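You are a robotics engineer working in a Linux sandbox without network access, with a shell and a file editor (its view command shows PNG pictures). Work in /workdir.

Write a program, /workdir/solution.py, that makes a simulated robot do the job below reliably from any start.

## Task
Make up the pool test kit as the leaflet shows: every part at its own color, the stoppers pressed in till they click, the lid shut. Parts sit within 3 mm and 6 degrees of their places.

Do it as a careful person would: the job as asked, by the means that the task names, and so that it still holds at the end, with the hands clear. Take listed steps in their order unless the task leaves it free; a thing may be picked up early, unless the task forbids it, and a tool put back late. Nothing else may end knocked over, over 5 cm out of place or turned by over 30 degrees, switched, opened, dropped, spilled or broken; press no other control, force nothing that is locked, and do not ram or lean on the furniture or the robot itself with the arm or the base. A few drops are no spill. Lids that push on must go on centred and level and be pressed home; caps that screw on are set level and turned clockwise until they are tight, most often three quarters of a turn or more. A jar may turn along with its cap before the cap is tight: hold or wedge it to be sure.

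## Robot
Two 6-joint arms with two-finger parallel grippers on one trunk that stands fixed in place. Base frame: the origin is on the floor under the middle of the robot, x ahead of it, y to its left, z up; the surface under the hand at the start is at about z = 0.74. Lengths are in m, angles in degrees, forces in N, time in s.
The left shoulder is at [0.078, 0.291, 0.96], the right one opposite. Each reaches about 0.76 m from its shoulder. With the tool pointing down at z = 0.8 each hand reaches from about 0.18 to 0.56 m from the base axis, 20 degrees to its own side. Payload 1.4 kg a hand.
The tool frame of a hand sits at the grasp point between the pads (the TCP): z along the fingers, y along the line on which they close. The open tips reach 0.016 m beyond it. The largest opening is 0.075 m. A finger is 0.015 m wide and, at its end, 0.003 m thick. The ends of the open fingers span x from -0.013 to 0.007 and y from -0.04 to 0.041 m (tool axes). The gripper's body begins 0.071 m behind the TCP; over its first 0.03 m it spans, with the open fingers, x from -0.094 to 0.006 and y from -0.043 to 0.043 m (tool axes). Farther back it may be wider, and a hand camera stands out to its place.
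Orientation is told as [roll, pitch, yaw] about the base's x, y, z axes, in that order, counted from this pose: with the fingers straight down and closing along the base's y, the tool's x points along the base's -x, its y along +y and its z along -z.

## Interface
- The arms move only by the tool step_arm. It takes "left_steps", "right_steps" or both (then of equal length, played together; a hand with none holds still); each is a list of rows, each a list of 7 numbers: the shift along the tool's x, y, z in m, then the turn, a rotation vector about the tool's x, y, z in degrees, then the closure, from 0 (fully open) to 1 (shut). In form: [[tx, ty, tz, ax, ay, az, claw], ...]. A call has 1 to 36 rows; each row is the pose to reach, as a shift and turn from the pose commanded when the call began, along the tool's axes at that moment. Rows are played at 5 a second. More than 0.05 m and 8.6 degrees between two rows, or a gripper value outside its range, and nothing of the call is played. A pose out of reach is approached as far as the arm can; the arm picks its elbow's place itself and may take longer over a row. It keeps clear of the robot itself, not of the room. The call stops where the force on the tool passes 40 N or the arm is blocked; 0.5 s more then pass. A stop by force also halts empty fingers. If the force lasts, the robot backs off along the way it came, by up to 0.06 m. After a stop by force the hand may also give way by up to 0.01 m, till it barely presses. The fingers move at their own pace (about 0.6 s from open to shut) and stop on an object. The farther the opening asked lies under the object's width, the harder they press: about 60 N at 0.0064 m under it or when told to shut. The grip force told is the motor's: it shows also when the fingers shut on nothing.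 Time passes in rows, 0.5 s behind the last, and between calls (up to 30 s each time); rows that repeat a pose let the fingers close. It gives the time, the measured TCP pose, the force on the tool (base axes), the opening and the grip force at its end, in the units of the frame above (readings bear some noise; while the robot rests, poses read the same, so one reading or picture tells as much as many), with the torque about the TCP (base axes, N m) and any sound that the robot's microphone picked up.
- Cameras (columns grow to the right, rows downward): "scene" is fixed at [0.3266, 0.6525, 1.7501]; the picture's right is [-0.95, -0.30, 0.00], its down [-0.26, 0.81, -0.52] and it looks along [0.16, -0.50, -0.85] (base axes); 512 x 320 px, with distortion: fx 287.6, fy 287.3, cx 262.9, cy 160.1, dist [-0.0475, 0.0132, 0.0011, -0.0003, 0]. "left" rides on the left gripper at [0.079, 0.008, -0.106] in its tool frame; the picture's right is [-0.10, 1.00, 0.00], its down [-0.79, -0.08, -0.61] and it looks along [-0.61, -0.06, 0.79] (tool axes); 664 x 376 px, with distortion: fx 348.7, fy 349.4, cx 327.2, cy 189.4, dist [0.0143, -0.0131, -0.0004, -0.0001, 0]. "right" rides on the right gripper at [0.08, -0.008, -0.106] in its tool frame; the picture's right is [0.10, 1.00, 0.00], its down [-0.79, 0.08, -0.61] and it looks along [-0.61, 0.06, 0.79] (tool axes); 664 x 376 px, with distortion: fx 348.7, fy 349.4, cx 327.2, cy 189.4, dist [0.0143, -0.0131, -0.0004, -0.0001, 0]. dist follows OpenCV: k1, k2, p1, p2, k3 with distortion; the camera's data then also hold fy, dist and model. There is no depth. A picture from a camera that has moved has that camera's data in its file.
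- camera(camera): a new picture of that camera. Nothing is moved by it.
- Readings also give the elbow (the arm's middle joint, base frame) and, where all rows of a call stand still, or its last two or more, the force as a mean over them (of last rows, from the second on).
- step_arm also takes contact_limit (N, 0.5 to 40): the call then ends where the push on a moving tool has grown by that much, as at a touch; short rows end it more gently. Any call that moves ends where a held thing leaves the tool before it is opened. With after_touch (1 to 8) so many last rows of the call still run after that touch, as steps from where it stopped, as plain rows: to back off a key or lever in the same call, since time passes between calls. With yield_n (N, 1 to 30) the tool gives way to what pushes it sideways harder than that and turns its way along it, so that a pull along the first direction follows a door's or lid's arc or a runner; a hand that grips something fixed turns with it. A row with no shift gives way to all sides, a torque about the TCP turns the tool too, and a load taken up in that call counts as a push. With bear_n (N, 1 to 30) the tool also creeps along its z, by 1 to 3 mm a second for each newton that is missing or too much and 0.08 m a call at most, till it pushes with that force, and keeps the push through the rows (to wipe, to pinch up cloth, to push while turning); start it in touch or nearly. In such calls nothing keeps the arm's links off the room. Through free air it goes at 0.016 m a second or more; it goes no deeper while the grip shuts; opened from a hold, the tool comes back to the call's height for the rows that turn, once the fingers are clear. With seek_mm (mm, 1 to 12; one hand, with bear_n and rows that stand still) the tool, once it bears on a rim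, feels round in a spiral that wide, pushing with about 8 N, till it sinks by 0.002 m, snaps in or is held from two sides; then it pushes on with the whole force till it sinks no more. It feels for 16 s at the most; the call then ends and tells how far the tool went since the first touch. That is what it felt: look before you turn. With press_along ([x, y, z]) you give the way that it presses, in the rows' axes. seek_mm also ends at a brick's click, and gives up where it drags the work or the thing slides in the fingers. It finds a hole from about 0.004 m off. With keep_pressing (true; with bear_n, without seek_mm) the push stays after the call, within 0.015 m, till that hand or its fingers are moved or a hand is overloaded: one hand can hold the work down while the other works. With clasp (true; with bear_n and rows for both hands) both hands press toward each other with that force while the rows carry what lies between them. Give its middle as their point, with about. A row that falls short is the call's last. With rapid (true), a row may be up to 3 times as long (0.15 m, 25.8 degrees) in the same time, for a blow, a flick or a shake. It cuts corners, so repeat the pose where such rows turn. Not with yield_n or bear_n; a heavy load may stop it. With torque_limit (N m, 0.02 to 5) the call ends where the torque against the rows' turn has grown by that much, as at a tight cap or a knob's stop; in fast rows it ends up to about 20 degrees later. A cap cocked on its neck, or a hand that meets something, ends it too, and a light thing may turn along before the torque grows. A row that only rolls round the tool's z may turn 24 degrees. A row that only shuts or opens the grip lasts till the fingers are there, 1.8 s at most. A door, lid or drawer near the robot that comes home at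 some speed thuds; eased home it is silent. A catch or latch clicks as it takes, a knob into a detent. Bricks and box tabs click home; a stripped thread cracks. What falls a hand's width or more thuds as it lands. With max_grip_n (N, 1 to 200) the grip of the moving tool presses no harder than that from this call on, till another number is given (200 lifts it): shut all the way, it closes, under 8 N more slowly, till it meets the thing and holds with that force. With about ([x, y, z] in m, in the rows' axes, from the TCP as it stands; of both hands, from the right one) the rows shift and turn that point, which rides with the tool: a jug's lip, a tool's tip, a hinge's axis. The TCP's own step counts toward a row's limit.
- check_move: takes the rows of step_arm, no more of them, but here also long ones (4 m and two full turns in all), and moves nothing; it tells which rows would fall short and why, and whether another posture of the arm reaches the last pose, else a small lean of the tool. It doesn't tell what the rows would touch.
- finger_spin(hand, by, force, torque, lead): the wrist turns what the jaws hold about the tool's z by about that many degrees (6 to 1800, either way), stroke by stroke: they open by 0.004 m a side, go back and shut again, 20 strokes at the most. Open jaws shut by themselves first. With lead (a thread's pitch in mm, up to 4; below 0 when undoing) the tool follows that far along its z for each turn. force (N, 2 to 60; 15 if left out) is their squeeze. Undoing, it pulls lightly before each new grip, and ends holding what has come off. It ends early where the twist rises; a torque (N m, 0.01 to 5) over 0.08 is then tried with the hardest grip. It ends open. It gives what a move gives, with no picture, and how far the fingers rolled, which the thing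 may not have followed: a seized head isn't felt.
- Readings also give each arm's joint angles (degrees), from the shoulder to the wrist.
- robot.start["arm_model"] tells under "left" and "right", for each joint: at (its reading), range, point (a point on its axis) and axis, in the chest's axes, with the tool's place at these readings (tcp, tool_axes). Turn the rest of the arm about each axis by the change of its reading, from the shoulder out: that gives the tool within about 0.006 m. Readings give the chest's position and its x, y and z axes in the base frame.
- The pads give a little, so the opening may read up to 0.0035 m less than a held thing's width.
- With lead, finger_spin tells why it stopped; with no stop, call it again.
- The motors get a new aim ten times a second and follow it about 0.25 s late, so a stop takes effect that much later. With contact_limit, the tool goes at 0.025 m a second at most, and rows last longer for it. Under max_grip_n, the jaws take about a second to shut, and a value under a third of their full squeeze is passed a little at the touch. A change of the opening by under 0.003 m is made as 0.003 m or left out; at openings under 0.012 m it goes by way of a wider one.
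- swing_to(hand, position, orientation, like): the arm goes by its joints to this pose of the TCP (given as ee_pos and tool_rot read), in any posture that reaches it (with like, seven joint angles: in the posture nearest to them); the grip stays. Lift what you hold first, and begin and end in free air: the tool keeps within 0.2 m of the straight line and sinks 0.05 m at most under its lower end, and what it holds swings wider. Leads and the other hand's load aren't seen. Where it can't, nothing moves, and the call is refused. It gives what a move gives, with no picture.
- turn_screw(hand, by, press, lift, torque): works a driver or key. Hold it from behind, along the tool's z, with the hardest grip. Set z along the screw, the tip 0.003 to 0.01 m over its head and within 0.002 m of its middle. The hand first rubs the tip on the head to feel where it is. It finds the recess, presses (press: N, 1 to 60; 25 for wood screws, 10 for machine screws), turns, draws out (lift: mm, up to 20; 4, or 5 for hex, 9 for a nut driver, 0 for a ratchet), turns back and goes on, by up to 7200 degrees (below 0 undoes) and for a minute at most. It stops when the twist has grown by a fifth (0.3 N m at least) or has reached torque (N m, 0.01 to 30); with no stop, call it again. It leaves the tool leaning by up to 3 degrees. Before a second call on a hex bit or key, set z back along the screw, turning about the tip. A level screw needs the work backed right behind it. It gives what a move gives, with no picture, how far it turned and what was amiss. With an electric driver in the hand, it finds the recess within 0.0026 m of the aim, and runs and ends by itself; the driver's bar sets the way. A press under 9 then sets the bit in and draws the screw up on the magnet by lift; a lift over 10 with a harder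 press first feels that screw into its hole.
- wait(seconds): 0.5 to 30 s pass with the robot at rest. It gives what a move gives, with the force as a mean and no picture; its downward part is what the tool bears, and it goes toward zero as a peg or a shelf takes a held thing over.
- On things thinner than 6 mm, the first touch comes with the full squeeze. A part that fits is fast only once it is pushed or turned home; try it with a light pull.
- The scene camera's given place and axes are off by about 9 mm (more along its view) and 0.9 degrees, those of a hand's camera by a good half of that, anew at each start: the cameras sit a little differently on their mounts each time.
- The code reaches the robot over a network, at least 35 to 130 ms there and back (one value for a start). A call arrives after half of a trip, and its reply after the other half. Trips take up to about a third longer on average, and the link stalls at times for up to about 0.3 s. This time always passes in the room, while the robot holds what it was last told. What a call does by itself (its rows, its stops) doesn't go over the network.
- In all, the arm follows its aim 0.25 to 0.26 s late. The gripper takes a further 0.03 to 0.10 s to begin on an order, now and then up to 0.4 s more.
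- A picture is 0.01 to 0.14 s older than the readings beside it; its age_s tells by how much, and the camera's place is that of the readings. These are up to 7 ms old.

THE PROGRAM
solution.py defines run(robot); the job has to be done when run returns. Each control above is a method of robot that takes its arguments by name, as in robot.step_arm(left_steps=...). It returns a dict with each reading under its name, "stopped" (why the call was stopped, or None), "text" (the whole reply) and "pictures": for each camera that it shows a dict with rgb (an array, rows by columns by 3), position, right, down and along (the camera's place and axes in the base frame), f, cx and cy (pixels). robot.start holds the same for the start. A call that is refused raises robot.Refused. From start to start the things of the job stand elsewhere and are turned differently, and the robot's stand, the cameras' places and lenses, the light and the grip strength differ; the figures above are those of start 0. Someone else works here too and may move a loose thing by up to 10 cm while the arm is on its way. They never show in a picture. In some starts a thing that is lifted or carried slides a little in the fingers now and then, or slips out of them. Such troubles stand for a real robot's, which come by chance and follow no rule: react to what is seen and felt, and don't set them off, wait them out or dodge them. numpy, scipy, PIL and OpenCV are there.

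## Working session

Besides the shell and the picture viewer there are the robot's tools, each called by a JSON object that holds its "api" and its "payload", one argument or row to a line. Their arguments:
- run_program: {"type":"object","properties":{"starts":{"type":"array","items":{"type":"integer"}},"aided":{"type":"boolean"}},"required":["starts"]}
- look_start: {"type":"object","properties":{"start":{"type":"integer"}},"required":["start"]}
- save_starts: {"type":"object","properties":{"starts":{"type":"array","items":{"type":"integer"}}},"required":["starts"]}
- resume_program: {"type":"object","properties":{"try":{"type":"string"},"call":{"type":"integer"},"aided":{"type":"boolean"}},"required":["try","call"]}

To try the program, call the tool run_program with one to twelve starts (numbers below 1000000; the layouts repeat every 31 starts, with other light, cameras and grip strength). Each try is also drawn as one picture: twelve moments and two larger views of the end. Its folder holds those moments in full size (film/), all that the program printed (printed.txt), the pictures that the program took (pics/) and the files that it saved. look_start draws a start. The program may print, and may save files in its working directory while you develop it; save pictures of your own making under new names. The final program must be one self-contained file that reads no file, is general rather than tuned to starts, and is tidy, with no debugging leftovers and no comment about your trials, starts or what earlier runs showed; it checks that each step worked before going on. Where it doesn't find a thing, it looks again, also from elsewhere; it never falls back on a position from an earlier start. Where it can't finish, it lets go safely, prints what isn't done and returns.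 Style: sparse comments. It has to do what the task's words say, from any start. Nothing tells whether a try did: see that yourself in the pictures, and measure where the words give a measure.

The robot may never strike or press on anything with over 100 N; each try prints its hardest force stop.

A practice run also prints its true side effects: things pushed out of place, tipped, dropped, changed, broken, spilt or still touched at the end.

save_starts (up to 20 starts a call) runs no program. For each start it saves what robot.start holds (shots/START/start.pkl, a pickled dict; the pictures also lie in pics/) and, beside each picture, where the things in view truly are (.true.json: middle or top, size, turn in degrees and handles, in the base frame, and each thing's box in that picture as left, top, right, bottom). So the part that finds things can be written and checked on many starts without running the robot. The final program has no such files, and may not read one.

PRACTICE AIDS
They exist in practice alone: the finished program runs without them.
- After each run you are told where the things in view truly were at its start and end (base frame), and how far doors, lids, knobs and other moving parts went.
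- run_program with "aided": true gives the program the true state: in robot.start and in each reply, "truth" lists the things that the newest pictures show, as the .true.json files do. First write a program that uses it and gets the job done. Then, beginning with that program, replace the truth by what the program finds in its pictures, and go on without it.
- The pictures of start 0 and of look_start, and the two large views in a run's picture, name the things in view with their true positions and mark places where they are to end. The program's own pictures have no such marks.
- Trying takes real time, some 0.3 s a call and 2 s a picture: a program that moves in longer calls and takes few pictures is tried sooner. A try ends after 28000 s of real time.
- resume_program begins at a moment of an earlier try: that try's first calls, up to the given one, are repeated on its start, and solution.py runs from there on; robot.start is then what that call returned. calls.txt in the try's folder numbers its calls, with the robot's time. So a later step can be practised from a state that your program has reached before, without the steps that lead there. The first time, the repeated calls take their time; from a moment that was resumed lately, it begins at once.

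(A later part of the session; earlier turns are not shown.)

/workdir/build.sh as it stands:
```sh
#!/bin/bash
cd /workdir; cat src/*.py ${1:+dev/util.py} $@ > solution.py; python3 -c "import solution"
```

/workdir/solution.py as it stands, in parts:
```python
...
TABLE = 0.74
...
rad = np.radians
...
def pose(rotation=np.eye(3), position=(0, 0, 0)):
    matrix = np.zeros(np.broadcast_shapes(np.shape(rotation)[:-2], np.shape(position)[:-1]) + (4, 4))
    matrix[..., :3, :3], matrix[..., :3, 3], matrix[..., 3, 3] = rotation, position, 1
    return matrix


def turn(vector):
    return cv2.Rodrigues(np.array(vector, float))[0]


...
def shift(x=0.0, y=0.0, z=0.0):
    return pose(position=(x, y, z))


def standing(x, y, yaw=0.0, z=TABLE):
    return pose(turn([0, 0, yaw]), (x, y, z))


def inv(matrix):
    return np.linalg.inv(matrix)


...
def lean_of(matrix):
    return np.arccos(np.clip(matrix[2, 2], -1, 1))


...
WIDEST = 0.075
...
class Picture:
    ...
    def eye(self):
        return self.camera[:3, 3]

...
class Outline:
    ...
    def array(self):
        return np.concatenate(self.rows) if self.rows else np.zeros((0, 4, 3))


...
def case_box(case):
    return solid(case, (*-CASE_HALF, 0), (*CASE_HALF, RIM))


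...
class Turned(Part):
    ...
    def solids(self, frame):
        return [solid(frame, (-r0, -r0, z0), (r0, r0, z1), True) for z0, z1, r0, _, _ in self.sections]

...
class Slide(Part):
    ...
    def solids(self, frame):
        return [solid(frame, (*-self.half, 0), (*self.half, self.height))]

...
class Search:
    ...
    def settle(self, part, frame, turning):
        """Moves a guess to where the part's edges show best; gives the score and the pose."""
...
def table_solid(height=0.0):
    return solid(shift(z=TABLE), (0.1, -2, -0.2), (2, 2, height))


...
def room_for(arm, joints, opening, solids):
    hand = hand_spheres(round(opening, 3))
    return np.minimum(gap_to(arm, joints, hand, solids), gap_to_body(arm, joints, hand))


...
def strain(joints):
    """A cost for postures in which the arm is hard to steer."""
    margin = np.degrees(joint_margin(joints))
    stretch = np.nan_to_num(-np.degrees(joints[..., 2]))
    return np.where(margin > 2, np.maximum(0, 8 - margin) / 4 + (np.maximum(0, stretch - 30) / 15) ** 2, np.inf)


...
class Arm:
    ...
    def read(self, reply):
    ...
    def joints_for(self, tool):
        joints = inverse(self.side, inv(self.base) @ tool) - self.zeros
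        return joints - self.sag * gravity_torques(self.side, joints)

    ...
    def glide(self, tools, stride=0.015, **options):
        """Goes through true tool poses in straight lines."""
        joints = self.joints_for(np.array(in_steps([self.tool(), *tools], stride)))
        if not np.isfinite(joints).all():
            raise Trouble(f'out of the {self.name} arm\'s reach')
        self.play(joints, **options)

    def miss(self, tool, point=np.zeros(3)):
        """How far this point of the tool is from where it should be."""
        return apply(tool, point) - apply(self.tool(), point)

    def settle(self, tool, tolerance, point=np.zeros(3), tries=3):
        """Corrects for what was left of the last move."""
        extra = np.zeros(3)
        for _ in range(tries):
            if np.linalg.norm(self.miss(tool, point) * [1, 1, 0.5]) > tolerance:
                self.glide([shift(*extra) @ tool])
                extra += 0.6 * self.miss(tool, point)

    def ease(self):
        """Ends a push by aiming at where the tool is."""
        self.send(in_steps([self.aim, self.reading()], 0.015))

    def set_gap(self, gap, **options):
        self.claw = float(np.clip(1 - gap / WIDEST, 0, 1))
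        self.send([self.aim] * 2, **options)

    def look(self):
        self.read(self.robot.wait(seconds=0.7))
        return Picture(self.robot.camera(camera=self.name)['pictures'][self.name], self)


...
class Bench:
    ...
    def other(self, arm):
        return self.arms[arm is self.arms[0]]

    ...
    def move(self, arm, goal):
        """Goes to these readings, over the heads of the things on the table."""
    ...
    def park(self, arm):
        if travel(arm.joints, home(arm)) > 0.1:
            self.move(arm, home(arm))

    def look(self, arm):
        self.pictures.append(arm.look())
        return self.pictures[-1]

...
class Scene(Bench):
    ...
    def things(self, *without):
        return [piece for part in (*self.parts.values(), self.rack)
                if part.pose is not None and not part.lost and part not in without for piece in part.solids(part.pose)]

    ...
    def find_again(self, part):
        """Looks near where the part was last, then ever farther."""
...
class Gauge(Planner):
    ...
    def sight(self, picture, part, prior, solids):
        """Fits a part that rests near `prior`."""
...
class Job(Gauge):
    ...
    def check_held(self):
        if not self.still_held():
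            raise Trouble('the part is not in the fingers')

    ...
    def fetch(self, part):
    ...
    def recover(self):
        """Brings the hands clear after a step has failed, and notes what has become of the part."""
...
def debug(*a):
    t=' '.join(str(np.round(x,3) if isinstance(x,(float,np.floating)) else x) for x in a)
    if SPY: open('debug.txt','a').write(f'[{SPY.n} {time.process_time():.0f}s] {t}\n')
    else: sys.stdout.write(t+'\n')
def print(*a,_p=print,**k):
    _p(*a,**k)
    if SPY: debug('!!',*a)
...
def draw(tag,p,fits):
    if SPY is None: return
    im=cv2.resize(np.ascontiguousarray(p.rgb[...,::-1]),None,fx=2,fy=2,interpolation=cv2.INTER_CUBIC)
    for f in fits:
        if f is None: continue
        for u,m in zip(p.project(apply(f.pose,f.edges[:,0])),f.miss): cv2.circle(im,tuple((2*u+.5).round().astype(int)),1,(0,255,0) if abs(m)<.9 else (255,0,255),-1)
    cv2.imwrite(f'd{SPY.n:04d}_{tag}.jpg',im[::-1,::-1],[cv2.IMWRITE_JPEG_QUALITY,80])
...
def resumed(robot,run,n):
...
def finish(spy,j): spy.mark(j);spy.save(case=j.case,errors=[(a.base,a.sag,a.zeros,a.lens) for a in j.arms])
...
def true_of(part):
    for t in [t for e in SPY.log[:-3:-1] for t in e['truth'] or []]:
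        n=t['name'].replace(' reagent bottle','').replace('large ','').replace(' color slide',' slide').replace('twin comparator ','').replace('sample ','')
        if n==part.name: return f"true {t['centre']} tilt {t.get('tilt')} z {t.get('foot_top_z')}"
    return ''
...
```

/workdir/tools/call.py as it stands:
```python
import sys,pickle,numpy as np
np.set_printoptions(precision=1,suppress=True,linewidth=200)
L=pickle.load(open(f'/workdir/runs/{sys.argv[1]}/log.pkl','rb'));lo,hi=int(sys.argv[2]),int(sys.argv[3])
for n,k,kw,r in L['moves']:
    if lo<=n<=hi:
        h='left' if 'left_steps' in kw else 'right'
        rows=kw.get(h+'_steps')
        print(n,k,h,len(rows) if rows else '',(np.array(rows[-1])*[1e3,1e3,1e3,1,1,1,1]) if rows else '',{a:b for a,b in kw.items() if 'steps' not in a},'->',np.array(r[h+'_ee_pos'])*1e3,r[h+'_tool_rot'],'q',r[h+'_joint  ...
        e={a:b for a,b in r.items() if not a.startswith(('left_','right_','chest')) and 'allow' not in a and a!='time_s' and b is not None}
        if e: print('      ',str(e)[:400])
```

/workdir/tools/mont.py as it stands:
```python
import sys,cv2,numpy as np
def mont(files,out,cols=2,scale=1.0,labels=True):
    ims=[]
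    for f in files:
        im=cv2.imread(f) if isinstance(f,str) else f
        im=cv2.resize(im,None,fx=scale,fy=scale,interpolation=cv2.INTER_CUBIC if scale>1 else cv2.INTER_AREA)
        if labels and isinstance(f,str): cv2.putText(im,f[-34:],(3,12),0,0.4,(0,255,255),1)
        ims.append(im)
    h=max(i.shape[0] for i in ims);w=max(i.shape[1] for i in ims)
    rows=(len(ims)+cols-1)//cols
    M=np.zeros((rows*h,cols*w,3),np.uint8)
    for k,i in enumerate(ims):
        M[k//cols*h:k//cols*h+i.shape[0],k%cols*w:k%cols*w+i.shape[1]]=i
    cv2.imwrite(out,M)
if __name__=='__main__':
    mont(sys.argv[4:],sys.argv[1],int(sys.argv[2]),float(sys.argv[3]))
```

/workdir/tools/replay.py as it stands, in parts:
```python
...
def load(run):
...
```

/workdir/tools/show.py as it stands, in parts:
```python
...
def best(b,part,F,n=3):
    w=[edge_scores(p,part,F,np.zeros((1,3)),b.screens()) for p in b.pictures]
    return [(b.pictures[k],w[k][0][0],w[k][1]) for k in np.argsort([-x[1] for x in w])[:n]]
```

```bash
cd /workdir && cat src/g_survey.py; cat tools/lg.sh; ls runs | tail -12
```

```text
# ---------------------------------------------------------------- the bench and how to look at it

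SURVEYED = np.array([(x, y, TABLE + 0.035) for x in np.arange(0.18, 0.83, 0.04) for y in np.arange(-0.58, 0.61, 0.04)])


class Bench:
    def __init__(self, robot):
        self.arms = [Arm(robot, name) for name in ('left', 'right')]
        self.case, self.lid, self.free_depth = None, LID_OPEN, 0.24
        self.pictures = []
        self.random = np.random.default_rng(1)

    def other(self, arm):
        return self.arms[arm is self.arms[0]]

    def leaflet_space(self):
        """The back of the table, where the leaflet stands."""
        return solid(self.case, (self.free_depth, -0.08, 0), (0.6, 0.7, 0.32))

    def fixed_solids(self, arm, other_parked=False):
        other = self.other(arm)
        solids = arm_solids(other, home(other) if other_parked else other.joints)
        if self.case is None:
            return solids + [solid(shift(z=TABLE), (0.38, -1, 0), (1, 1, 0.21))]
        return solids + case_solids(self.case) + lid_solids(self.case, self.lid) + [self.leaflet_space()]

    def move(self, arm, goal):
        """Goes to these readings, over the heads of the things on the table."""
        if not np.isfinite(goal).all():
            raise Trouble(f'out of the {arm.name} arm\'s reach')
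        arm.case_seen = None
        arm.follow(route(arm, goal, [[CROSSBAR], self.fixed_solids(arm), [table_solid(THINGS_TOP - 0.015)]], self.random))
        if np.linalg.norm(arm.miss(arm.tool(goal))) > 0.012:
            debug('missed', arm.miss(arm.tool(goal)) * 1e3, np.degrees(goal), extras(arm.reply))

    def park(self, arm):
        if travel(arm.joints, home(arm)) > 0.1:
            self.move(arm, home(arm))

    def look(self, arm):
        self.pictures.append(arm.look())
        return self.pictures[-1]

    def views(self, arm, target, nearest, farthest, count=700, solids=()):
        """Joint readings and camera poses from which `target` shows in the free part of the picture."""
        def between(low, high):
            return self.random.uniform(low, high, count)
        offset = target - shoulder(arm.side)
        axes = tool_axes(np.arctan2(offset[1], offset[0]) + between(-1.6, 1.6), between(-0.6, 0.9), between(-0.3, 0.3))
        sight = unit(np.c_[between(-0.25, 0.25), between(-0.3, -0.12), np.ones(count)]) @ arm.lens[:3, :3].T
        local = arm.lens[:3, 3] + between(nearest, farthest)[:, None] * sight
        joints = arm.joints_for(pose(axes, target - np.einsum('nij,nj->ni', axes, local)))
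        joints = joints[(strain(joints) < 1) & (joint_margin(joints) > rad(5)) & (abs(arm.tool(joints)[:, 1, 3]) < 0.6)]
        solids = [*solids, *self.fixed_solids(arm, not solids), table_solid(THINGS_TOP)]
        joints = joints[room_for(arm, joints, 0.0, solids) > 0.025]
        return joints, arm.tool(joints) @ arm.lens

    def screens(self):
        """The big things that can stand in a camera's way."""
        x, y = CASE_HALF
        return [solid(lid_frame(self.case, self.lid), (-LID_LENGTH, -y, 0), (0, y, LID_DEPTH)), KEEP_OUT[0]]

    def first_look(self):
        for arm in self.arms:
            arm.set_gap(0)
            self.park(arm)
        for x, y in itertools.product((0.42, 0.3, 0.55), (0.1, -0.1, 0.3, -0.3)):
            arm, target = self.arms[y < 0], np.array([x, y, TABLE])
            joints, cameras = self.views(arm, target, 0.35, 0.45)
            if len(joints):
                self.park(self.other(arm))
                self.move(arm, joints[np.argmin(travel(arm.joints, joints))])
                fit = find_case(self.look(arm))
                if fit:
                    self.case = standing(*fit.pose[:2, 3], yaw_of(fit.pose))
                    return
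        raise Stuck('the case was not found')

    def coverage(self, arm, cameras, points, sharp, screens):
        """How well each point (columns) shows from each camera pose (rows) of this arm, its fingers shut."""
        sample_picture = next(p for p in self.pictures if p.arm is arm)
        local = apply(inv(cameras), points)
        shown = sample_picture.shows(sample_picture.project(local, np.eye(4)))
        shown &= unhidden(cameras[:, None, :3, 3], points, screens or self.screens())
        return shown * np.minimum(sharp / np.linalg.norm(local, axis=-1), 1) ** 2

    def survey(self, points, pictures=(), sharp=0.42, most=12, screens=None):
        """Takes pictures until every point has been seen well from two directions."""
        def directions(cameras):
            return unit(cameras[:, None, :3, 3] - points).astype(np.float32)

        options = []
        for arm in self.arms:
            targets = points[self.random.permutation(len(points))[:12]]
            found = [self.views(arm, target, 0.6 * sharp, 0.5, 1800 // len(targets)) for target in targets]
            joints, cameras = (np.concatenate(column)[::2] for column in zip(*found))
            if len(joints):
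                options.append([arm, joints, self.coverage(arm, cameras, points, sharp, screens), directions(cameras)])
        need, plan = np.full(len(points), 2.0), []

        def note(quality, direction):
            need[:] = np.maximum(need - quality, 0)
            for option in options:
                novelty = np.minimum(np.linalg.norm(option[3] - direction, axis=-1) / 0.4, 1)
                option[2] = option[2] * (1 - quality * (1 - novelty))

        for picture in pictures:
            camera = picture.camera[None]
            note(0.5 * self.coverage(picture.arm, camera, points, sharp, screens)[0], directions(camera)[0])
        while options and len(plan) < most:
            gains = [(np.minimum(option[2], need) * need).sum(1) for option in options]
            k = np.argmax([gain.max() for gain in gains])
            if gains[k].max() < 0.02 * len(points):
                break
            arm, joints, quality, direction = (options[k][0], *(column[gains[k].argmax()] for column in options[k][1:]))
            plan.append((arm, joints))
            note(quality, direction)
        debug('survey', len(plan), (need > 0.5).mean(), (need > 1.2).mean())
        return [picture for arm in self.arms for picture in self.tour(arm, [q for a, q in plan if a is arm])]

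    def tour(self, arm, views):
        pictures = []
        if views:
            self.park(self.other(arm))
            arm.claw = 1.0
        while views:
            with contextlib.suppress(Trouble):
                self.move(arm, views.pop(np.argmin(travel(arm.joints, np.array(views)))))
            pictures.append(self.look(arm))
        return pictures

    def calibrate(self):
        sightings, fingers = [], {}
        wells = apply(self.case, np.array([well_centre(name) for name in ('teal', 'red', 'yellow', 'pink')]))
        for arm in self.arms:
            joints, cameras = self.views(arm, wells.mean(0), 0.22, 0.42, 3000)
            offsets = cameras[:, :3, 3] - wells.mean(0)
            joints = joints[unhidden(cameras[:, None, :3, 3], wells, self.screens()).all(1) & (unit(offsets)[:, 2] > 0.62)]
            chosen = [joints[np.argmin(travel(joints, np.median(joints, 0)))]]
            while len(chosen) < 8:
                chosen.append(joints[np.argmax(np.min([np.linalg.norm(joints - q, axis=1) for q in chosen], 0))])
            for picture in self.tour(arm, chosen):
                fit = find_case(picture)
                if fit:
                    sightings.append((picture, inv(fit.pose) @ picture.camera, fit.information))
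            fingers[arm], fit = fit_fingers([p for p in self.pictures if p.arm is arm])
            debug(arm.name, len(joints), len(sightings), fit.hits)
        self.case, result = calibrate(self.arms, sightings, self.case, fingers)
        debug('cost', result.cost, len(result.fun))
        for picture in self.pictures:
            picture.locate()
        self.balance_colours()

    def balance_colours(self):
        plate = apply(self.case, np.array([(0.028, y, PLATE) for y in (-0.091, -0.043, 0.003, 0.049, 0.095)]))
        for arm in self.arms:
            seen = [(p, p.project(plate)) for p in self.pictures if p.arm is arm and unit(p.eye - plate[2])[2] > 0.55]
            colours = np.concatenate([sample(p.rgb, pixels)[p.shows(pixels)] for p, pixels in seen])
            arm.balance = (200 / np.median(colours, 0)).astype(np.float32)


#!/bin/bash
# lg.sh run from to (line numbers)
f=/workdir/runs/$1/debug.txt; [ -f $f ] || f=/workdir/runs/$1/printed.txt
sed -n "$2,$3p" $f | sed -E 's/\[ +/[/g; s/ +/ /g; s/ [0-9]+s\]/]/; s/\{\}//; s/(\.[0-9])[0-9]([] ])/\1\2/g' | cut -c1-${4:-150}
034_start14
034_start7
034_start9
035_start1
035_start11
035_start2
035_start7
036_start11
037_start11
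038_start11
039_start11
040_start11
```

```bash
cd /workdir && cat > dev/x12.py <<'EOF'
RUN,MARK=open('/workdir/dev/which.txt').read().split()
def lay(j,part,heading,spot=(.40,-.37)):
    for _ in range(4):
        try:
            if part.lost: j.find_again(part)
            if lean_of(part.pose)>1: return
            j.part=part;j.fetch(part);j.check_held();break
        except Trouble as t: print(t);j.recover();part.lost=True
    arm=j.carrier
    spot=shift(*spot,TABLE)
    opts=[spot@standing(0,0,rad(heading+90+y),.012)@pose(turn([rad(28 if y==0 else -28),0,0]))@inv(j.held) for y in(0,180)]
    tool=min(opts,key=lambda t:strain(arm.joints_for(np.array([t,shift(z=.11)@t]))).max())
    j.move(arm,arm.joints_for(shift(z=.11)@tool));arm.glide([tool]);arm.set_gap(.075)
    j.carrier,arm.load,arm.weight=None,np.zeros((0,4)),0.
    arm.glide([shift(z=.1)@tool]);part.pose=spot;j.find_again(part)
    debug('lying',part.pose[:3,3],part.pose[:3,2],true_of(part))
def tipped(frame,phi):
    up=np.sign(frame[2,1]);e=shift(y=-up*.014)
    return frame@e@pose(turn([-up*phi,0,0]))@inv(e)
def wall_tool(frame,up,u,cam,slope,gap,rim,depth):
    z=np.array([0,-up*np.sin(slope),-np.cos(slope)]);x=np.array([cam,0,0]);y=np.cross(z,x)
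    T=pose(np.c_[x,y,z],(u,up*rim,.08));high=np.sign(y[1]*up)
    return frame@T@shift(.002,high*gap/2,depth-.0155)
def run(robot):
    spy,j=resumed(robot,RUN,int(MARK));part=j.parts['block']
    try:
        for slope,squeeze in TRIALS:
            lay(j,part,HEADING,SPOT)
            s=rad(slope);best=None;op=.027/np.cos(s);up=np.sign(part.pose[2,1]);d=.0065
            for arm,u,cam in itertools.product(j.arms,(.04,-.04),(1,-1)):
                tool=wall_tool(part.pose,up,u,cam,s,op,.003,d)
                way=[tool,tool@shift(z=-.02),tool@shift(z=-.05),shift(z=.08)@tool@shift(z=-.06)]
                arc=[]
                for phi in rad(np.arange(0,91,10)):
                    r=max(s-phi,0);arc.append(wall_tool(tipped(part.pose,phi),up,u,cam,r,(.009+d*np.sin(r))/np.cos(r),.0048,d))
                q=arm.joints_for(np.array(way+arc))
                room=room_for(arm,np.nan_to_num(q),op,j.things(part)+j.rack.solids(j.rack.pose)+[case_box(j.case),table_solid()]).min()
                c=strain(q).max()+.3*abs(q[0,5])+100*(room<.001)
                if np.isfinite(c):debug('  opt',arm.name,u,cam,c,room,np.degrees(q[0]))
                if c<50 and(best is None or c<best[0]): best=c,arm,way,arc
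            if best is None: continue
            _,arm,way,arc=best;arm.claw=1-op/WIDEST;j.park(j.other(arm))
            j.move(arm,arm.joints_for(way[-1]));arm.glide(way[2:0:-1]);arm.settle(way[1],.001)
            seen,fit=j.sight(arm.look(),part,part.pose,[])
            G=seen@inv(part.pose) if fit.share>.5 else np.eye(4)
            tool=G@way[0];arc=[G@t for t in arc];part.pose=G@part.pose
            arm.glide([tool@shift(z=-.012)],.005);arm.settle(tool@shift(z=-.012),.001)
            arm.glide([tool@shift(z=.002)],.004);p=arm.look();draw('in',p,[]);debug('before',arm.miss(tool)*1e3,true_of(part))
            arm.set_gap(0,max_grip_n=squeeze);draw('pinch',arm.look(),[]);debug('PINCH',slope,squeeze,arm.gap*1e3,arm.grip,true_of(part))
            with contextlib.suppress(Trouble):
                for a,b in((1,3),(3,6),(6,10)):
                    arm.glide(arc[a:b],.008,touching=True);draw('up',arm.look(),[]);debug('  at',b*10-10,arm.gap*1e3,arm.miss(arc[b-1])*1e3,true_of(part))
            arm.ease();arm.set_gap(.016);arm.glide([shift(z=.06)@arm.tool()]);arm.look();debug('END',true_of(part))
            part.pose=tipped(part.pose,rad(90));j.find_again(part)
    except (Stuck,Trouble) as e: print(e)
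    finally: finish(spy,j)
TRIALS=((35,20),(45,20),(55,20),(45,60));HEADING=20;SPOT=(.40,-.37)
EOF
echo "035_start11 92" > dev/which.txt; ./build.sh dev/x12.py; grep -n "def tipped" -A3 solution.py; sed -n 1,200p runs/039_start11/debug.txt | grep -E "lying|opt" | cut -c1-200 | head
```

```text
2593:def tipped(frame,phi):
2594-    up=np.sign(frame[2,1]);e=shift(y=-up*.014)
2595-    return frame@e@pose(turn([-up*phi,0,0]))@inv(e)
2596-def wall_tool(frame,up,u,cam,slope,gap,rim,depth):
[123 8s] lying [ 0.39 -0.38  0.75] [-0.08 -1.    0.  ] true [0.388, -0.422, 0.754] tilt 90 z [0.74, 0.768]
```

```bash
cd /workdir && sed -i 's/HEADING=20/HEADING=-110/' dev/x12.py && ./build.sh dev/x12.py
```

```text
(no output)
```

{"api": "resume_program", "payload": {
  "try": "035_start11",
  "call": 92,
  "aided": true
}}

```text
start 11: the program ran to its end; ended at 437 s after 146 calls; force stops 0; side effects: none; picture: runs/041_start11/film.png
truly, at the start (base frame, m): green reagent bottle middle [0.35, 0.159, 0.782], turned 76.0 degrees; red reagent bottle middle [0.541, 0.34, 0.782], turned 119.0 degrees; purple reagent bottle middle [0.335, 0.305, 0.782], turned 144.0 degrees; yellow reagent bottle middle [0.572, 0.168, 0.782], turned -25.0 degrees; black reagent bottle middle [0.469, 0.216, 0.782], turned -177.0 degrees; blue reagent bottle middle [0.627, 0.12, 0.782], turned -160.0 degrees; pink reagent bottle middle [0.429, 0.149, 0.782], turned 139.0 degrees; orange reagent bottle middle [0.566, 0.234, 0.782], turned 29.0 degrees; large brown reagent bottle middle [0.502, -0.453, 0.788], turned -92.0 degrees; large white reagent bottle middle [0.647, -0.396, 0.788], turned 88.0 degrees; twin comparator block middle [0.334, -0.297, 0.78], turned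 86.0 degrees; red color slide middle [0.674, -0.271, 0.79], turned -106.0 degrees; yellow color slide middle [0.688, -0.223, 0.79], turned -106.0 degrees; sample tube middle [0.341, -0.099, 0.778], turned -46.0 degrees; stirrer middle [0.662, -0.32, 0.792], turned -106.0 degrees; red stopper middle [0.411, -0.257, 0.751], turned -30.0 degrees
truly, at the end (base frame, m): green reagent bottle middle [0.35, 0.159, 0.782], turned 76.0 degrees; red reagent bottle middle [0.541, 0.34, 0.782], turned 119.0 degrees; yellow reagent bottle middle [0.572, 0.168, 0.782], turned -25.0 degrees; black reagent bottle middle [0.469, 0.216, 0.782], turned -177.0 degrees; blue reagent bottle middle [0.627, 0.12, 0.782], turned -160.0 degrees; pink reagent bottle middle [0.429, 0.149, 0.782], turned 139.0 degrees; orange reagent bottle middle [0.566, 0.234, 0.782], turned 29.0 degrees; large brown reagent bottle middle [0.502, -0.453, 0.788], turned -92.0 degrees; large white reagent bottle middle [0.647, -0.396, 0.788], turned 88.0 degrees; twin comparator block middle [0.406, -0.342, 0.754], turned 150.0 degrees; red color slide middle [0.674, -0.271, 0.79], turned -106.0 degrees; yellow color slide middle [0.688, -0.223, 0.79], turned -106.0 degrees; sample tube middle [0.341, -0.099, 0.778], turned -46.0 degrees; stirrer middle [0.662, -0.32, 0.792], turned -106.0 degrees; red stopper middle [0.411, -0.257, 0.751], turned -30.0 degrees; yellow stopper middle [0.366, -0.155, 0.751], turned -120.0 degrees
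truly, parts that move: test kit lid turns from 0 (shut) to 110 (open) degrees: 110 at the start, 110 to 110 on the way, 110 at the end
```

```bash
cd /workdir && tools/lg.sh 041_start11 1 100 200 | grep -v -E "survey|candid|closer|plan"; ls runs/041_start11 | head -50
```

```text
[92] block right tilt 15.0 0.028 lid False open 0.052
[96] seen 0.959 213 [1.2 -2.4 -2.4 0.4 -0.7 2.5]
[99] seen 0.642 149 [-1.6 -1.1 0.4 1.2 2.4 -7.3]
[101] gap 27.7 55.5 [-1.4 0.3 0.6]
[123] lying [0.4 -0.3 0.7] [-0.3 -0.9 0. ] true [0.381, -0.405, 0.754] tilt 90 z [0.74, 0.768]
[123] opt right 0.0 1 0.6 0.006 [-42.8 46.4 10.9 53.2 41.9 -26.9]
[128] seen 0.5 88 [-3.0 2.2 0.6 -4.4 13.1 -0.1]
[132] before [0.0 -1.8 1.3] true [0.382, -0.403, 0.754] tilt 90 z [0.74, 0.768]
[135] PINCH 45 20 7.8 35.8 true [0.387, -0.389, 0.755] tilt 89 z [0.74, 0.769]
[141] END true [0.388, -0.385, 0.754] tilt 90 z [0.74, 0.768]
[158] opt right 0.0 1 0.068 0.006 [-35.5 37.5 21.3 40.2 35.0 -13.0]
[158] opt right -0.0 1 100.053 -0.005 [-33.1 50.4 -3.7 50.7 35.4 -10.1]
[162] seen 0.698 118 [-2.3 1.3 0.5 -3.1 6.9 -4.9]
[166] before [0.3 -0.9 0.6] true [0.388, -0.385, 0.754] tilt 90 z [0.74, 0.768]
[169] PINCH 55 20 15.0 16.5 true [0.395, -0.37, 0.756] tilt 86 z [0.74, 0.773]
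[175] END true [0.398, -0.363, 0.754] tilt 90 z [0.74, 0.768]
[192] opt right 0.0 1 0.069 0.006 [-36.8 40.3 22.4 38.4 44.9 -13.0]
[192] opt right -0.0 1 100.053 -0.008 [-34.7 52.5 -2.3 49.0 45.3 -10.2]
[196] seen 0.489 85 [-3.5 1.9 -0.6 -4.2 7.8 -0.2]
[200] before [0.2 -0.6 0.5] true [0.399, -0.361, 0.754] tilt 90 z [0.74, 0.768]
[203] PINCH 45 60 0.0 43.0 true [0.406, -0.342, 0.754] tilt 90 z [0.74, 0.768]
[206] at 20 0.0 [-0.2 -0.1 0.3] true [0.406, -0.342, 0.754] tilt 90 z [0.74, 0.768]
[209] at 50 0.0 [-0.4 1.0 -0.0] true [0.406, -0.342, 0.754] tilt 90 z [0.74, 0.768]
[212] at 90 0.0 [-0.1 0. 0.5] true [0.406, -0.342, 0.754] tilt 90 z [0.74, 0.768]
[217] END true [0.406, -0.342, 0.754] tilt 90 z [0.74, 0.768]
calls.txt
d0096_see.jpg
d0099_see.jpg
d0128_see.jpg
d0132_in.jpg
d0135_pinch.jpg
d0162_see.jpg
d0166_in.jpg
d0169_pinch.jpg
d0196_see.jpg
d0200_in.jpg
d0203_pinch.jpg
d0206_up.jpg
d0209_up.jpg
d0212_up.jpg
debug.txt
film
film.png
log.pkl
pics
printed.txt
solution.py
```

```bash
cd /workdir/tools && rm -f ../v/m.png; cat ov.py; python ov.py 041_start11 300,100,1100,752 3 d0128_see d0132_in d0135_pinch d0162_see d0166_in d0169_pinch; sed -n 130,140p ../runs/041_start11/calls.txt | cut -c1-250
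```

```text
import sys,cv2,glob,numpy as np
from mont import mont
run=sys.argv[1];x0,y0,x1,y1=map(int,sys.argv[2].split(','));cols=int(sys.argv[3]);out=[]
for k in sys.argv[4:]:
    r=run
    if ':' in k: r,k=k.split(':')
    for f in sorted(glob.glob(f'/workdir/runs/{r}/d*{k}*.jpg'))[:1]:
        im=cv2.imread(f)[y0:y1,x0:x1].copy();s=min(1,1320/cols/im.shape[1]);im=cv2.resize(im,None,fx=s,fy=s,interpolation=cv2.INTER_AREA);cv2.putText(im,k,(2,14),0,.5,(0,0,255));out.append(im)
mont(out,'/workdir/v/m.png',cols)
130 256.1 s step_arm
131 257.4 s wait
132 257.5 s camera
133 260.3 s step_arm
134 261.6 s wait
135 261.7 s camera
136 262.5 s step_arm
137 263.5 s step_arm
138 264.7 s step_arm
139 266.3 s step_arm
140 267.6 s waitTraceback (most recent call last):
  File "/workdir/tools/ov.py", line 9, in <module>
    mont(out,'/workdir/v/m.png',cols)
    ~~~~^^^^^^^^^^^^^^^^^^^^^^^^^^^^^
  File "/workdir/tools/mont.py", line 9, in mont
    h=max(i.shape[0] for i in ims);w=max(i.shape[1] for i in ims)
ValueError: max() iterable argument is empty
```

```bash
cd /workdir/tools && python ov.py 041_start11 300,100,1100,752 3 0128_see 0132_in 0135_pinch 0162_see 0166_in 0169_pinch; python call.py 041_start11 133 137 | cut -c1-400
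```

```text
133 step_arm right 2 [ 0.  0.  0. -0.  0.  0.  1.] {'max_grip_n': 20} -> [ 332.9 -417.9  782.2] [46.4, 2.5, -23.5] q [-42.5, 46.8, 0.0, 101.3, 52.9, 47.6, -26.2] gap 0.0078 F [-1.0, 1.2, 1.3]
134 wait right   {'seconds': 0.7} -> [ 332.9 -417.9  782.3] [46.4, 2.5, -23.5] q [-42.6, 46.8, 0.0, 101.3, 52.9, 47.6, -26.2] gap 0.0078 F [-0.2, -0.2, -0.1]
136 step_arm right 5 [ -0.1  18.  -16.1   0.1  -0.2  -0.3   1. ] {} -> [ 332.  -423.7  789.8] [46.0, 1.9, -23.4] q [-43.3, 45.9, 0.0, 100.5, 54.6, 48.1, -27.2] gap 0.0 F [0.2, 1.6, -2.7]
       {'stopped': 'stopped in row 2 (right hand): the held thing left the tool; the commanded pose is now the measured one', 'stopped in row 2 (right hand)': 'the held thing left the tool; the commanded pose is now the measured one'}
137 step_arm right 2 [ 0.  0.  0.  0. -0. -0.  1.] {} -> [ 332.1 -423.4  789.6] [46.0, 2.0, -23.4] q [-43.2, 45.9, 0.0, 100.5, 54.6, 48.0, -27.1] gap 0.0 F [-0.5, 0.3, 0.3]
```

View /workdir/v/m.png

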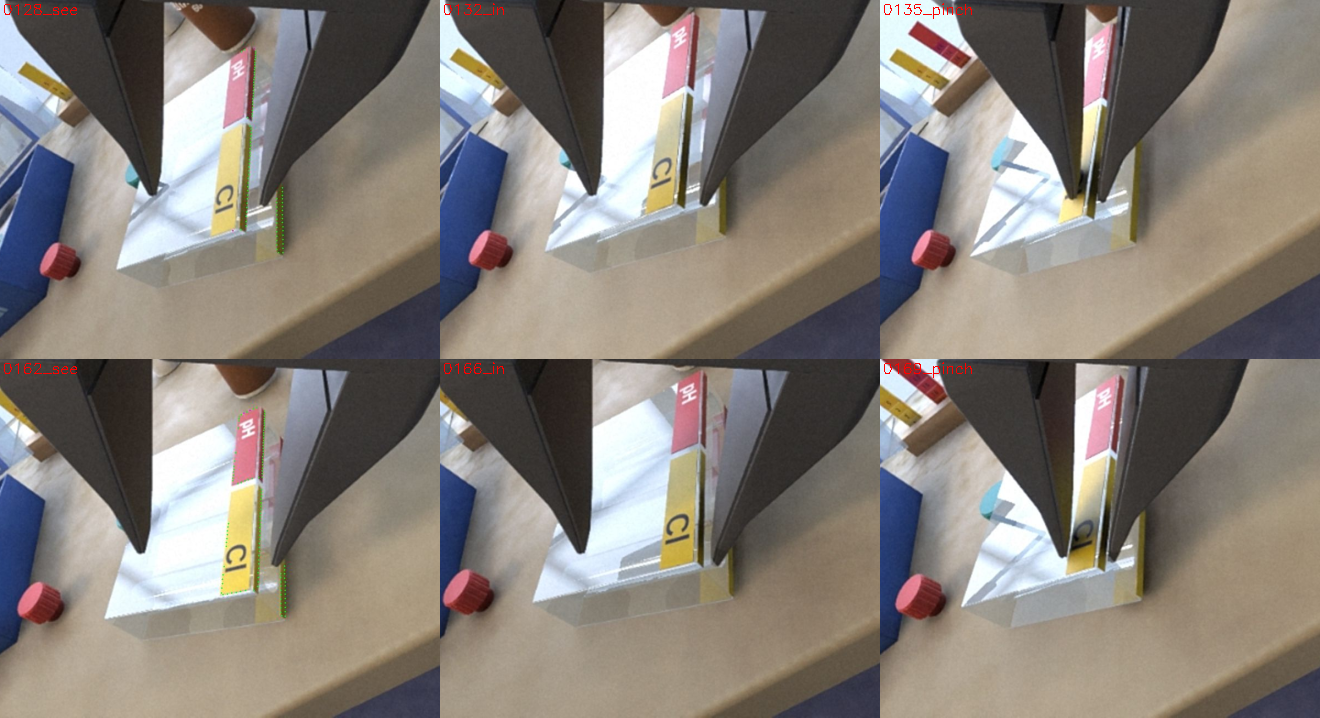

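```bash
cd /workdir && cat > dev/x13.py <<'EOF'
exec(open('/workdir/dev/x12.py').read().split('def run')[0])
def run(robot):
    spy,j=resumed(robot,RUN,int(MARK));part=j.parts['block']
    try:
        for slope,d,drift in TRIALS:
            lay(j,part,HEADING,SPOT)
            s=rad(slope);best=None;op=(.009+d*np.sin(s))/np.cos(s)+.008;up=np.sign(part.pose[2,1])
            for arm,u,cam in itertools.product(j.arms,(.04,-.04),(1,-1)):
                tool=wall_tool(part.pose,up,u,cam,s,op,.0035,d)
                way=[tool,tool@shift(z=-.02),tool@shift(z=-.05),shift(z=.08)@tool@shift(z=-.06)]
                arc=[]
                for phi in rad(np.arange(0,91,10)):
                    r=max(s-phi,rad(8)*(phi<1.5));arc.append(shift(*-drift*min(phi/s,1)*part.pose[:3,2])@wall_tool(tipped(part.pose,phi),up,u,cam,r,op,.004 if phi<1.3 else 0,d))
                q=arm.joints_for(np.array(way+arc))
                room=room_for(arm,np.nan_to_num(q),op,j.things(part)+j.rack.solids(j.rack.pose)+[case_box(j.case),table_solid()]).min()
                c=strain(q).max()+.3*abs(q[0,5])+100*(room<.001)
                if arm.side<0:debug('  opt',slope,u,cam,c,room,np.degrees(q[0]),np.isfinite(strain(q))*1)
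                if c<50 and(best is None or c<best[0]): best=c,arm,way,arc
            if best is None: continue
            _,arm,way,arc=best;arm.claw=1-op/WIDEST;j.park(j.other(arm))
            j.move(arm,arm.joints_for(way[-1]));arm.glide(way[2:0:-1]);arm.settle(way[1],.001)
            seen,fit=j.sight(arm.look(),part,part.pose,[])
            G=seen@inv(part.pose) if fit.share>.4 else np.eye(4)
            tool=G@way[0];arc=[G@t for t in arc];part.pose=G@part.pose
            arm.glide([tool@shift(z=-.012)],.005);arm.settle(tool@shift(z=-.012),.001)
            arm.glide([tool@shift(z=.002)],.004);p=arm.look();draw('in',p,[]);debug('before',slope,d,drift,arm.miss(tool)*1e3,true_of(part))
            with contextlib.suppress(Trouble):
                for a,b in((1,2),(2,4),(4,7),(7,10)):
                    arm.glide(arc[a:b],.006,touching=True);draw('up',arm.look(),[]);debug('  at',b*10-10,arm.miss(arc[b-1])*1e3,true_of(part))
            arm.ease();arm.glide([shift(z=.06)@arm.tool()]);arm.look();debug('END',true_of(part))
            part.pose=tipped(part.pose,rad(90));j.find_again(part)
    except (Stuck,Trouble) as e: print(e)
    finally: finish(spy,j)
TRIALS=((45,.0065,.01),(35,.0065,.01),(55,.0065,.015),(28,.0065,.008));HEADING=-125;SPOT=(.42,-.35)
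EOF
./build.sh dev/x13.py
```

```text
(no output)
```

{"api": "resume_program", "payload": {
  "try": "035_start11",
  "call": 92,
  "aided": true
}}

```text
start 11: the program ran to its end; ended at 303 s after 73 calls; force stops 0; side effects: none; picture: runs/042_start11/film.png
truly, at the start (base frame, m): green reagent bottle middle [0.35, 0.159, 0.782], turned 76.0 degrees; red reagent bottle middle [0.541, 0.34, 0.782], turned 119.0 degrees; purple reagent bottle middle [0.335, 0.305, 0.782], turned 144.0 degrees; yellow reagent bottle middle [0.572, 0.168, 0.782], turned -25.0 degrees; black reagent bottle middle [0.469, 0.216, 0.782], turned -177.0 degrees; blue reagent bottle middle [0.627, 0.12, 0.782], turned -160.0 degrees; pink reagent bottle middle [0.429, 0.149, 0.782], turned 139.0 degrees; orange reagent bottle middle [0.566, 0.234, 0.782], turned 29.0 degrees; large brown reagent bottle middle [0.502, -0.453, 0.788], turned -92.0 degrees; large white reagent bottle middle [0.647, -0.396, 0.788], turned 88.0 degrees; twin comparator block middle [0.334, -0.297, 0.78], turned 86.0 degrees; red color slide middle [0.674, -0.271, 0.79], turned -106.0 degrees; yellow color slide middle [0.688, -0.223, 0.79], turned -106.0 degrees; sample tube middle [0.341, -0.099, 0.778], turned -46.0 degrees; stirrer middle [0.662, -0.32, 0.792], turned -106.0 degrees; red stopper middle [0.411, -0.257, 0.751], turned -30.0 degrees
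truly, at the end (base frame, m): green reagent bottle middle [0.35, 0.159, 0.782], turned 76.0 degrees; red reagent bottle middle [0.541, 0.34, 0.782], turned 119.0 degrees; purple reagent bottle middle [0.335, 0.305, 0.782], turned 144.0 degrees; yellow reagent bottle middle [0.572, 0.168, 0.782], turned -25.0 degrees; black reagent bottle middle [0.469, 0.216, 0.782], turned -177.0 degrees; blue reagent bottle middle [0.627, 0.12, 0.782], turned -160.0 degrees; pink reagent bottle middle [0.429, 0.149, 0.782], turned 139.0 degrees; orange reagent bottle middle [0.566, 0.234, 0.782], turned 29.0 degrees; large brown reagent bottle middle [0.502, -0.453, 0.788], turned -92.0 degrees; large white reagent bottle middle [0.647, -0.396, 0.788], turned 88.0 degrees; twin comparator block middle [0.384, -0.386, 0.754], turned 147.0 degrees; red color slide middle [0.674, -0.271, 0.79], turned -106.0 degrees; yellow color slide middle [0.688, -0.223, 0.79], turned -106.0 degrees; sample tube middle [0.341, -0.099, 0.778], turned -46.0 degrees; stirrer middle [0.662, -0.32, 0.792], turned -106.0 degrees; red stopper middle [0.411, -0.257, 0.751], turned -30.0 degrees
truly, parts that move: test kit lid turns from 0 (shut) to 110 (open) degrees: 110 at the start, 110 to 110 on the way, 110 at the end
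```

```bash
cd /workdir && tools/lg.sh 042_start11 1 140 200 | grep -v -E "survey|candid|closer|plan"
```

```text
[92] block right tilt 15.0 0.028 lid False open 0.052
[96] seen 0.964 214 [1.2 -2.7 -2.7 0.5 -0.2 2.2 ]
[99] seen 0.672 156 [-1.7 -1.2 0.1 0.5 2.3 -1.8]
[101] gap 27.7 55.5 [0.9 0.8 1.1]
[123] lying [0.3 -0.3 0.7] [0. 0. 1.] true [0.392, -0.374, 0.7] tilt 0 z [0.74, 0.8]
[123] opt 45 0.0 1 0.127 0.021 [-13.7 30.6 24.6 35.2 1.1 24.2] [1 1 1 1 1 1 1 1 1 1 1 1 1 1]
[123] opt 45 0.0 -1 inf 0.021 [-5.0 19.1 43.1 28.2 1.2 -148.4] [0 0 0 0 0 0 0 0 0 0 0 0 0 0]
[123] opt 45 -0.0 1 100.105 -0.005 [-19.2 43.0 2.4 44.9 1.1 19.9] [1 1 1 1 1 1 1 1 1 1 1 1 1 1]
[123] opt 45 -0.0 -1 inf 0.012 [-13.4 30.0 25.6 34.8 1.1 -155.4] [0 0 0 0 0 0 0 0 0 0 0 0 0 0]
[128] seen 0.053 10 [0.0 -0.9 0. 0.0 0.0 144.4 ]
[132] before 45 0.006 0.0 [0.2 1. 1.3] true [0.384, -0.386, 0.754] tilt 90 z [0.74, 0.768]
[135] at 10 [0.3 -0.0 0.5] true [0.384, -0.386, 0.754] tilt 90 z [0.74, 0.768]
[138] at 30 [1.1 2. 15.2] true [0.384, -0.386, 0.754] tilt 90 z [0.74, 0.768]
[141] at 60 [0.1 -0.5 2.6] true [0.384, -0.386, 0.754] tilt 90 z [0.74, 0.768]
[144] at 90 [0.5 0.1 2.4 ] true [0.384, -0.386, 0.754] tilt 90 z [0.74, 0.768]
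[148] END true [0.384, -0.386, 0.754] tilt 90 z [0.74, 0.768]
[165] opt 35 0.0 1 inf 0.004 [7.2 67.7 -21.1 87.1 -37.1 58.8] [0 0 0 0 0 0 0 1 1 1 1 1 1 1]
[165] opt 35 0.0 -1 inf -0.001 [15.9 58.0 1.3 78.7 -30.8 -113.7] [1 1 0 0 1 1 1 0 0 0 0 0 0 0]
[165] opt 35 -0.0 1 inf 0.012 [1.1 nan nan nan nan 52.8] [0 0 0 0 0 0 0 0 1 1 1 1 1 1]
[165] opt 35 -0.0 -1 inf -0.001 [7.6 67.1 -19.7 86.6 -36.9 -120.7] [0 0 0 0 0 0 0 0 0 0 0 0 0 0]
[165] opt 55 0.0 1 inf 0.011 [1.7 49.5 0.9 62.2 -26.8 43.3] [1 1 1 0 1 1 1 1 1 1 1 1 1 1]
[165] opt 55 0.0 -1 inf 0.011 [10.2 39.9 20.4 56.1 -23.2 -128.0] [0 0 0 0 0 0 0 0 0 0 0 0 0 0]
[165] opt 55 -0.0 1 inf 0.007 [-3.9 62.8 -26.1 72.9 -28.9 37.2] [1 1 1 0 1 1 1 1 1 1 1 1 1 1]
[165] opt 55 -0.0 -1 inf -0.001 [2.1 48.9 2. 61.9 -26.6 -136.2] [0 0 0 0 0 0 0 0 0 0 0 0 0 0]
[165] opt 28 0.0 1 inf -0.023 [8.5 75.4 -30.8 97.7 -39.7 65. ] [0 0 0 0 0 0 0 1 1 1 1 1 1 1]
[165] opt 28 0.0 -1 inf -0.026 [17.1 64.8 -5.8 87.2 -32.6 -108.6] [0 0 0 0 0 0 0 0 0 0 0 0 0 0]
[165] opt 28 -0.0 1 inf 0.018 [2.3 nan nan nan nan 59.5] [0 0 0 0 0 0 0 0 1 1 1 1 1 1]
[165] opt 28 -0.0 -1 inf -0.023 [8.9 74.7 -29.2 97.0 -39.4 -114.7] [0 0 0 0 0 0 0 0 0 0 0 0 0 0]
```

```bash
cd /workdir/tools && cat > slips.py <<'EOF'
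import pickle,glob,numpy as np,os
for f in sorted(glob.glob('../runs/*/log.pkl')):
    run=f.split('/')[2]
    if int(run[:3])<17 or run[:3] in('039','041'): continue
    try: L=pickle.load(open(f,'rb'))
    except Exception as e: continue
    M=L.get('moves',[])
    for i,(n,k,kw,r) in enumerate(M):
        if r.get('stopped') and 'left the tool' in r['stopped']:
            h='left' if 'left_steps' in kw else 'right'
            p=M[i-1][3]
            rows=kw[h+'_steps']
            print(run,n,h,'rows',len(rows),r['stopped'][:18],'dz',round((r[h+'_ee_pos'][2]-p[h+'_ee_pos'][2])*1e3),'gap',p[h+'_finger_gap'],r[h+'_finger_gap'],'grip',p[h+'_grip_force'],'rot',p[h+'_tool_rot'],'heard',r.get('heard'),'dt',round(r['time_s']-p['time_s'],1),[round(np.linalg.norm(x[:3])*1e3) for x in rows[:7]])
EOF
timeout 500 python slips.py | cut -c1-260
```

```text
022_start4 719 left rows 11 stopped in row 8 ( dz 75 gap 0.0279 0.0009 grip 38.8 rot [-1.7, -49.6, -18.1] heard None dt 2.7 [11, 25, 38, 48, 58, 68, 80]
022_start7 668 right rows 9 stopped in row 5 ( dz 54 gap 0.0279 0.0 grip 34.9 rot [-3.2, -17.6, 15.1] heard None dt 2.1 [14, 28, 41, 54, 67, 81, 96]
023_start4 139 right rows 9 stopped in row 6 ( dz 62 gap 0.035 0.0 grip 36.5 rot [1.3, -51.7, 29.6] heard None dt 2.3 [13, 26, 39, 52, 65, 79, 94]
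034_start11 469 right rows 9 stopped in row 5 ( dz 57 gap 0.0277 0.0 grip 55.8 rot [-0.3, -13.9, -97.6] heard None dt 1.4 [21, 34, 47, 60, 73, 87, 102]
035_start7 479 right rows 9 stopped in row 5 ( dz 64 gap 0.0279 0.0 grip 57.6 rot [-3.1, -17.6, 14.9] heard None dt 1.9 [28, 42, 55, 67, 80, 95, 109]
040_start11 102 right rows 9 stopped in row 6 ( dz 69 gap 0.0277 0.0 grip 55.8 rot [-0.2, -14.1, -97.3] heard None dt 2.1 [19, 33, 46, 59, 71, 86, 101]
```

```bash
cd /workdir && python - <<'EOF'
s=open('dev/x12.py').read()
s=s.replace("rad(28 if y==0 else -28)","rad(38 if y==0 else -38)").replace("rad(heading+90+y),.012)","rad(heading+90+y),.013)")
s=s.replace("    debug('lying',part.pose[:3,3],part.pose[:3,2],true_of(part))\n","    debug('lying',part.pose[:3,3],part.pose[:3,2],true_of(part))\n    if lean_of(part.pose)<1: lay(j,part,heading,spot[:2,3])\n")
open('dev/x12.py','w').write(s)
s=open('dev/x13.py').read()
s=s.replace("if arm.side<0:debug","if arm.side<0 and cam>0:debug").replace("HEADING=-125;SPOT=(.42,-.35)","HEADING=-135;SPOT=(.45,-.34)")
open('dev/x13.py','w').write(s)
EOF
./build.sh dev/x13.py
```

```text
(no output)
```

{"api": "resume_program", "payload": {
  "try": "035_start11",
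  "call": 92,
  "aided": true
}}

```text
start 11: the program ran to its end; ended at 398 s after 126 calls; force stops 0; side effects: tk stopper teal on the floor; picture: runs/043_start11/film.png
truly, at the start (base frame, m): green reagent bottle middle [0.35, 0.159, 0.782], turned 76.0 degrees; red reagent bottle middle [0.541, 0.34, 0.782], turned 119.0 degrees; purple reagent bottle middle [0.335, 0.305, 0.782], turned 144.0 degrees; yellow reagent bottle middle [0.572, 0.168, 0.782], turned -25.0 degrees; black reagent bottle middle [0.469, 0.216, 0.782], turned -177.0 degrees; blue reagent bottle middle [0.627, 0.12, 0.782], turned -160.0 degrees; pink reagent bottle middle [0.429, 0.149, 0.782], turned 139.0 degrees; orange reagent bottle middle [0.566, 0.234, 0.782], turned 29.0 degrees; large brown reagent bottle middle [0.502, -0.453, 0.788], turned -92.0 degrees; large white reagent bottle middle [0.647, -0.396, 0.788], turned 88.0 degrees; twin comparator block middle [0.334, -0.297, 0.78], turned 86.0 degrees; red color slide middle [0.674, -0.271, 0.79], turned -106.0 degrees; yellow color slide middle [0.688, -0.223, 0.79], turned -106.0 degrees; sample tube middle [0.341, -0.099, 0.778], turned -46.0 degrees; stirrer middle [0.662, -0.32, 0.792], turned -106.0 degrees; red stopper middle [0.411, -0.257, 0.751], turned -30.0 degrees
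truly, at the end (base frame, m): green reagent bottle middle [0.35, 0.159, 0.782], turned 76.0 degrees; red reagent bottle middle [0.541, 0.34, 0.782], turned 119.0 degrees; yellow reagent bottle middle [0.572, 0.168, 0.782], turned -25.0 degrees; black reagent bottle middle [0.469, 0.216, 0.782], turned -177.0 degrees; blue reagent bottle middle [0.627, 0.12, 0.782], turned -160.0 degrees; pink reagent bottle middle [0.429, 0.149, 0.782], turned 139.0 degrees; orange reagent bottle middle [0.566, 0.234, 0.782], turned 29.0 degrees; large brown reagent bottle middle [0.502, -0.453, 0.788], turned -92.0 degrees; large white reagent bottle middle [0.647, -0.396, 0.788], turned 88.0 degrees; twin comparator block middle [0.472, -0.331, 0.754], turned 114.0 degrees; red color slide middle [0.674, -0.271, 0.79], turned -106.0 degrees; yellow color slide middle [0.688, -0.223, 0.79], turned -106.0 degrees; sample tube middle [0.341, -0.099, 0.778], turned -46.0 degrees; stirrer middle [0.662, -0.32, 0.792], turned -106.0 degrees; red stopper middle [0.411, -0.257, 0.751], turned -30.0 degrees; yellow stopper middle [0.366, -0.155, 0.751], turned -120.0 degrees
truly, parts that move: test kit lid turns from 0 (shut) to 110 (open) degrees: 110 at the start, 110 to 110 on the way, 110 at the end
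```

```bash
cd /workdir && tools/lg.sh 043_start11 1 140 200 | grep -v -E "survey|candid|closer|plan"
```

```text
[92] block right tilt 15.0 0.028 lid False open 0.052
[96] seen 0.955 211 [1.7 -2.5 -2.5 0.3 -0.6 3.0]
[99] seen 0.655 152 [-1.9 -1.0 -0.4 0.5 1.5 -1.9]
[101] gap 27.7 55.8 [0.1 0.4 0. ]
[129] lying [0.4 -0.3 0.7] [-0.7 -0.6 0. ] true [0.428, -0.357, 0.754] tilt 90 z [0.74, 0.768]
[129] opt 45 0.0 1 0.1 0.011 [-33.2 31.1 43.2 0.1 43.8 24.9] [1 1 1 1 1 1 1 1 1 1 1 1 1 1]
[129] opt 45 -0.0 1 0.151 0.011 [-36.6 41.7 20.9 14.9 44.6 20.3] [1 1 1 1 1 1 1 1 1 1 1 1 1 1]
[133] seen 0.654 119 [-1.4 2.2 -1.7 -5.1 -3.2 -1.7]
[139] before 45 0.006 0.0 [-1.1 -1.3 1.0] true [0.429, -0.356, 0.754] tilt 90 z [0.74, 0.768]
[142] at 10 [1.9 0.1 2.9] true [0.432, -0.353, 0.755] tilt 88 z [0.74, 0.771]
[145] at 30 [0.5 -0.2 0.4] true [0.435, -0.35, 0.754] tilt 90 z [0.74, 0.768]
[148] at 60 [0.4 -0.9 -0.2] true [0.435, -0.35, 0.754] tilt 90 z [0.74, 0.768]
[151] at 90 [0.0 -0.6 0.1] true [0.435, -0.35, 0.754] tilt 90 z [0.74, 0.768]
[155] END true [0.435, -0.35, 0.754] tilt 90 z [0.74, 0.768]
[170] opt 35 0.0 1 0.174 0.012 [-35.1 34.5 50.3 -19.5 51.8 33.3] [1 1 1 1 1 1 1 1 1 1 1 1 1 1]
[170] opt 35 -0.0 1 0.285 0.012 [-39.3 42.5 28.8 -1.3 53.4 27.1] [1 1 1 1 1 1 1 1 1 1 1 1 1 1]
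[175] seen 0.546 101 [-3.3 3.3 -3.3 -5.0 13.8 0.8 ]
[182] before 35 0.006 0.0 [-0.4 -1.2 1.3] true [0.437, -0.35, 0.754] tilt 90 z [0.74, 0.768]
[185] at 10 [2.1 -0.6 2.7] true [0.44, -0.348, 0.756] tilt 87 z [0.74, 0.773]
[188] at 30 [1.6 0.0 2.3] true [0.453, -0.342, 0.767] tilt 68 z [0.74, 0.795]
[191] at 60 [-0.4 0.1 -0.2] true [0.472, -0.331, 0.754] tilt 90 z [0.74, 0.768]
[194] at 90 [-0.1 -0.0 -0.3] true [0.472, -0.331, 0.754] tilt 90 z [0.74, 0.768]
[198] END true [0.472, -0.331, 0.754] tilt 90 z [0.74, 0.768]
[218] opt 55 0.0 1 inf 0.011 [-1.7 70.5 -39.9 92.4 -12.7 71.8] [0 0 0 0 0 0 0 0 0 1 1 1 1 1]
[218] opt 55 -0.0 1 inf -0.003 [-9.9 nan nan nan nan 64.5] [0 0 0 0 0 0 0 0 0 0 1 1 1 1]
[218] opt 28 0.0 1 inf 0.0 [1.0 nan nan nan nan 81.8] [0 0 0 0 0 0 0 0 0 1 1 1 1 1]
[218] opt 28 -0.0 1 inf 0.013 [-6.5 nan nan nan nan 77.7] [0 0 0 0 0 0 0 0 0 0 1 1 1 1]
```

```bash
cd /workdir/tools && rm -f ../v/m.png; python ov.py 043_start11 450,250,950,600 3 0133_see 0139_in 0142_up 0175_see 0182_in 0185_up 0188_up 0191_up; grep -E "candid|closer" ../runs/043_start11/debug.txt | cut -c1-200
```

```text
[123 10s]  candidates block ['0.91 0.460,-0.326 2', '0.89 0.350,-0.423 2', '0.63 0.343,-0.415 2']
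[129 12s]  closer ['0.96 0.460,-0.328 2']
[170 21s]  candidates block ['0.81 0.468,-0.325 2', '0.68 0.352,-0.413 2', '0.50 0.359,-0.421 2']
[212 27s]  candidates block ['0.92 0.375,-0.371 2', '0.86 0.508,-0.311 2', '0.58 0.513,-0.324 2']
[218 29s]  closer ['0.93 0.378,-0.371 2']
```

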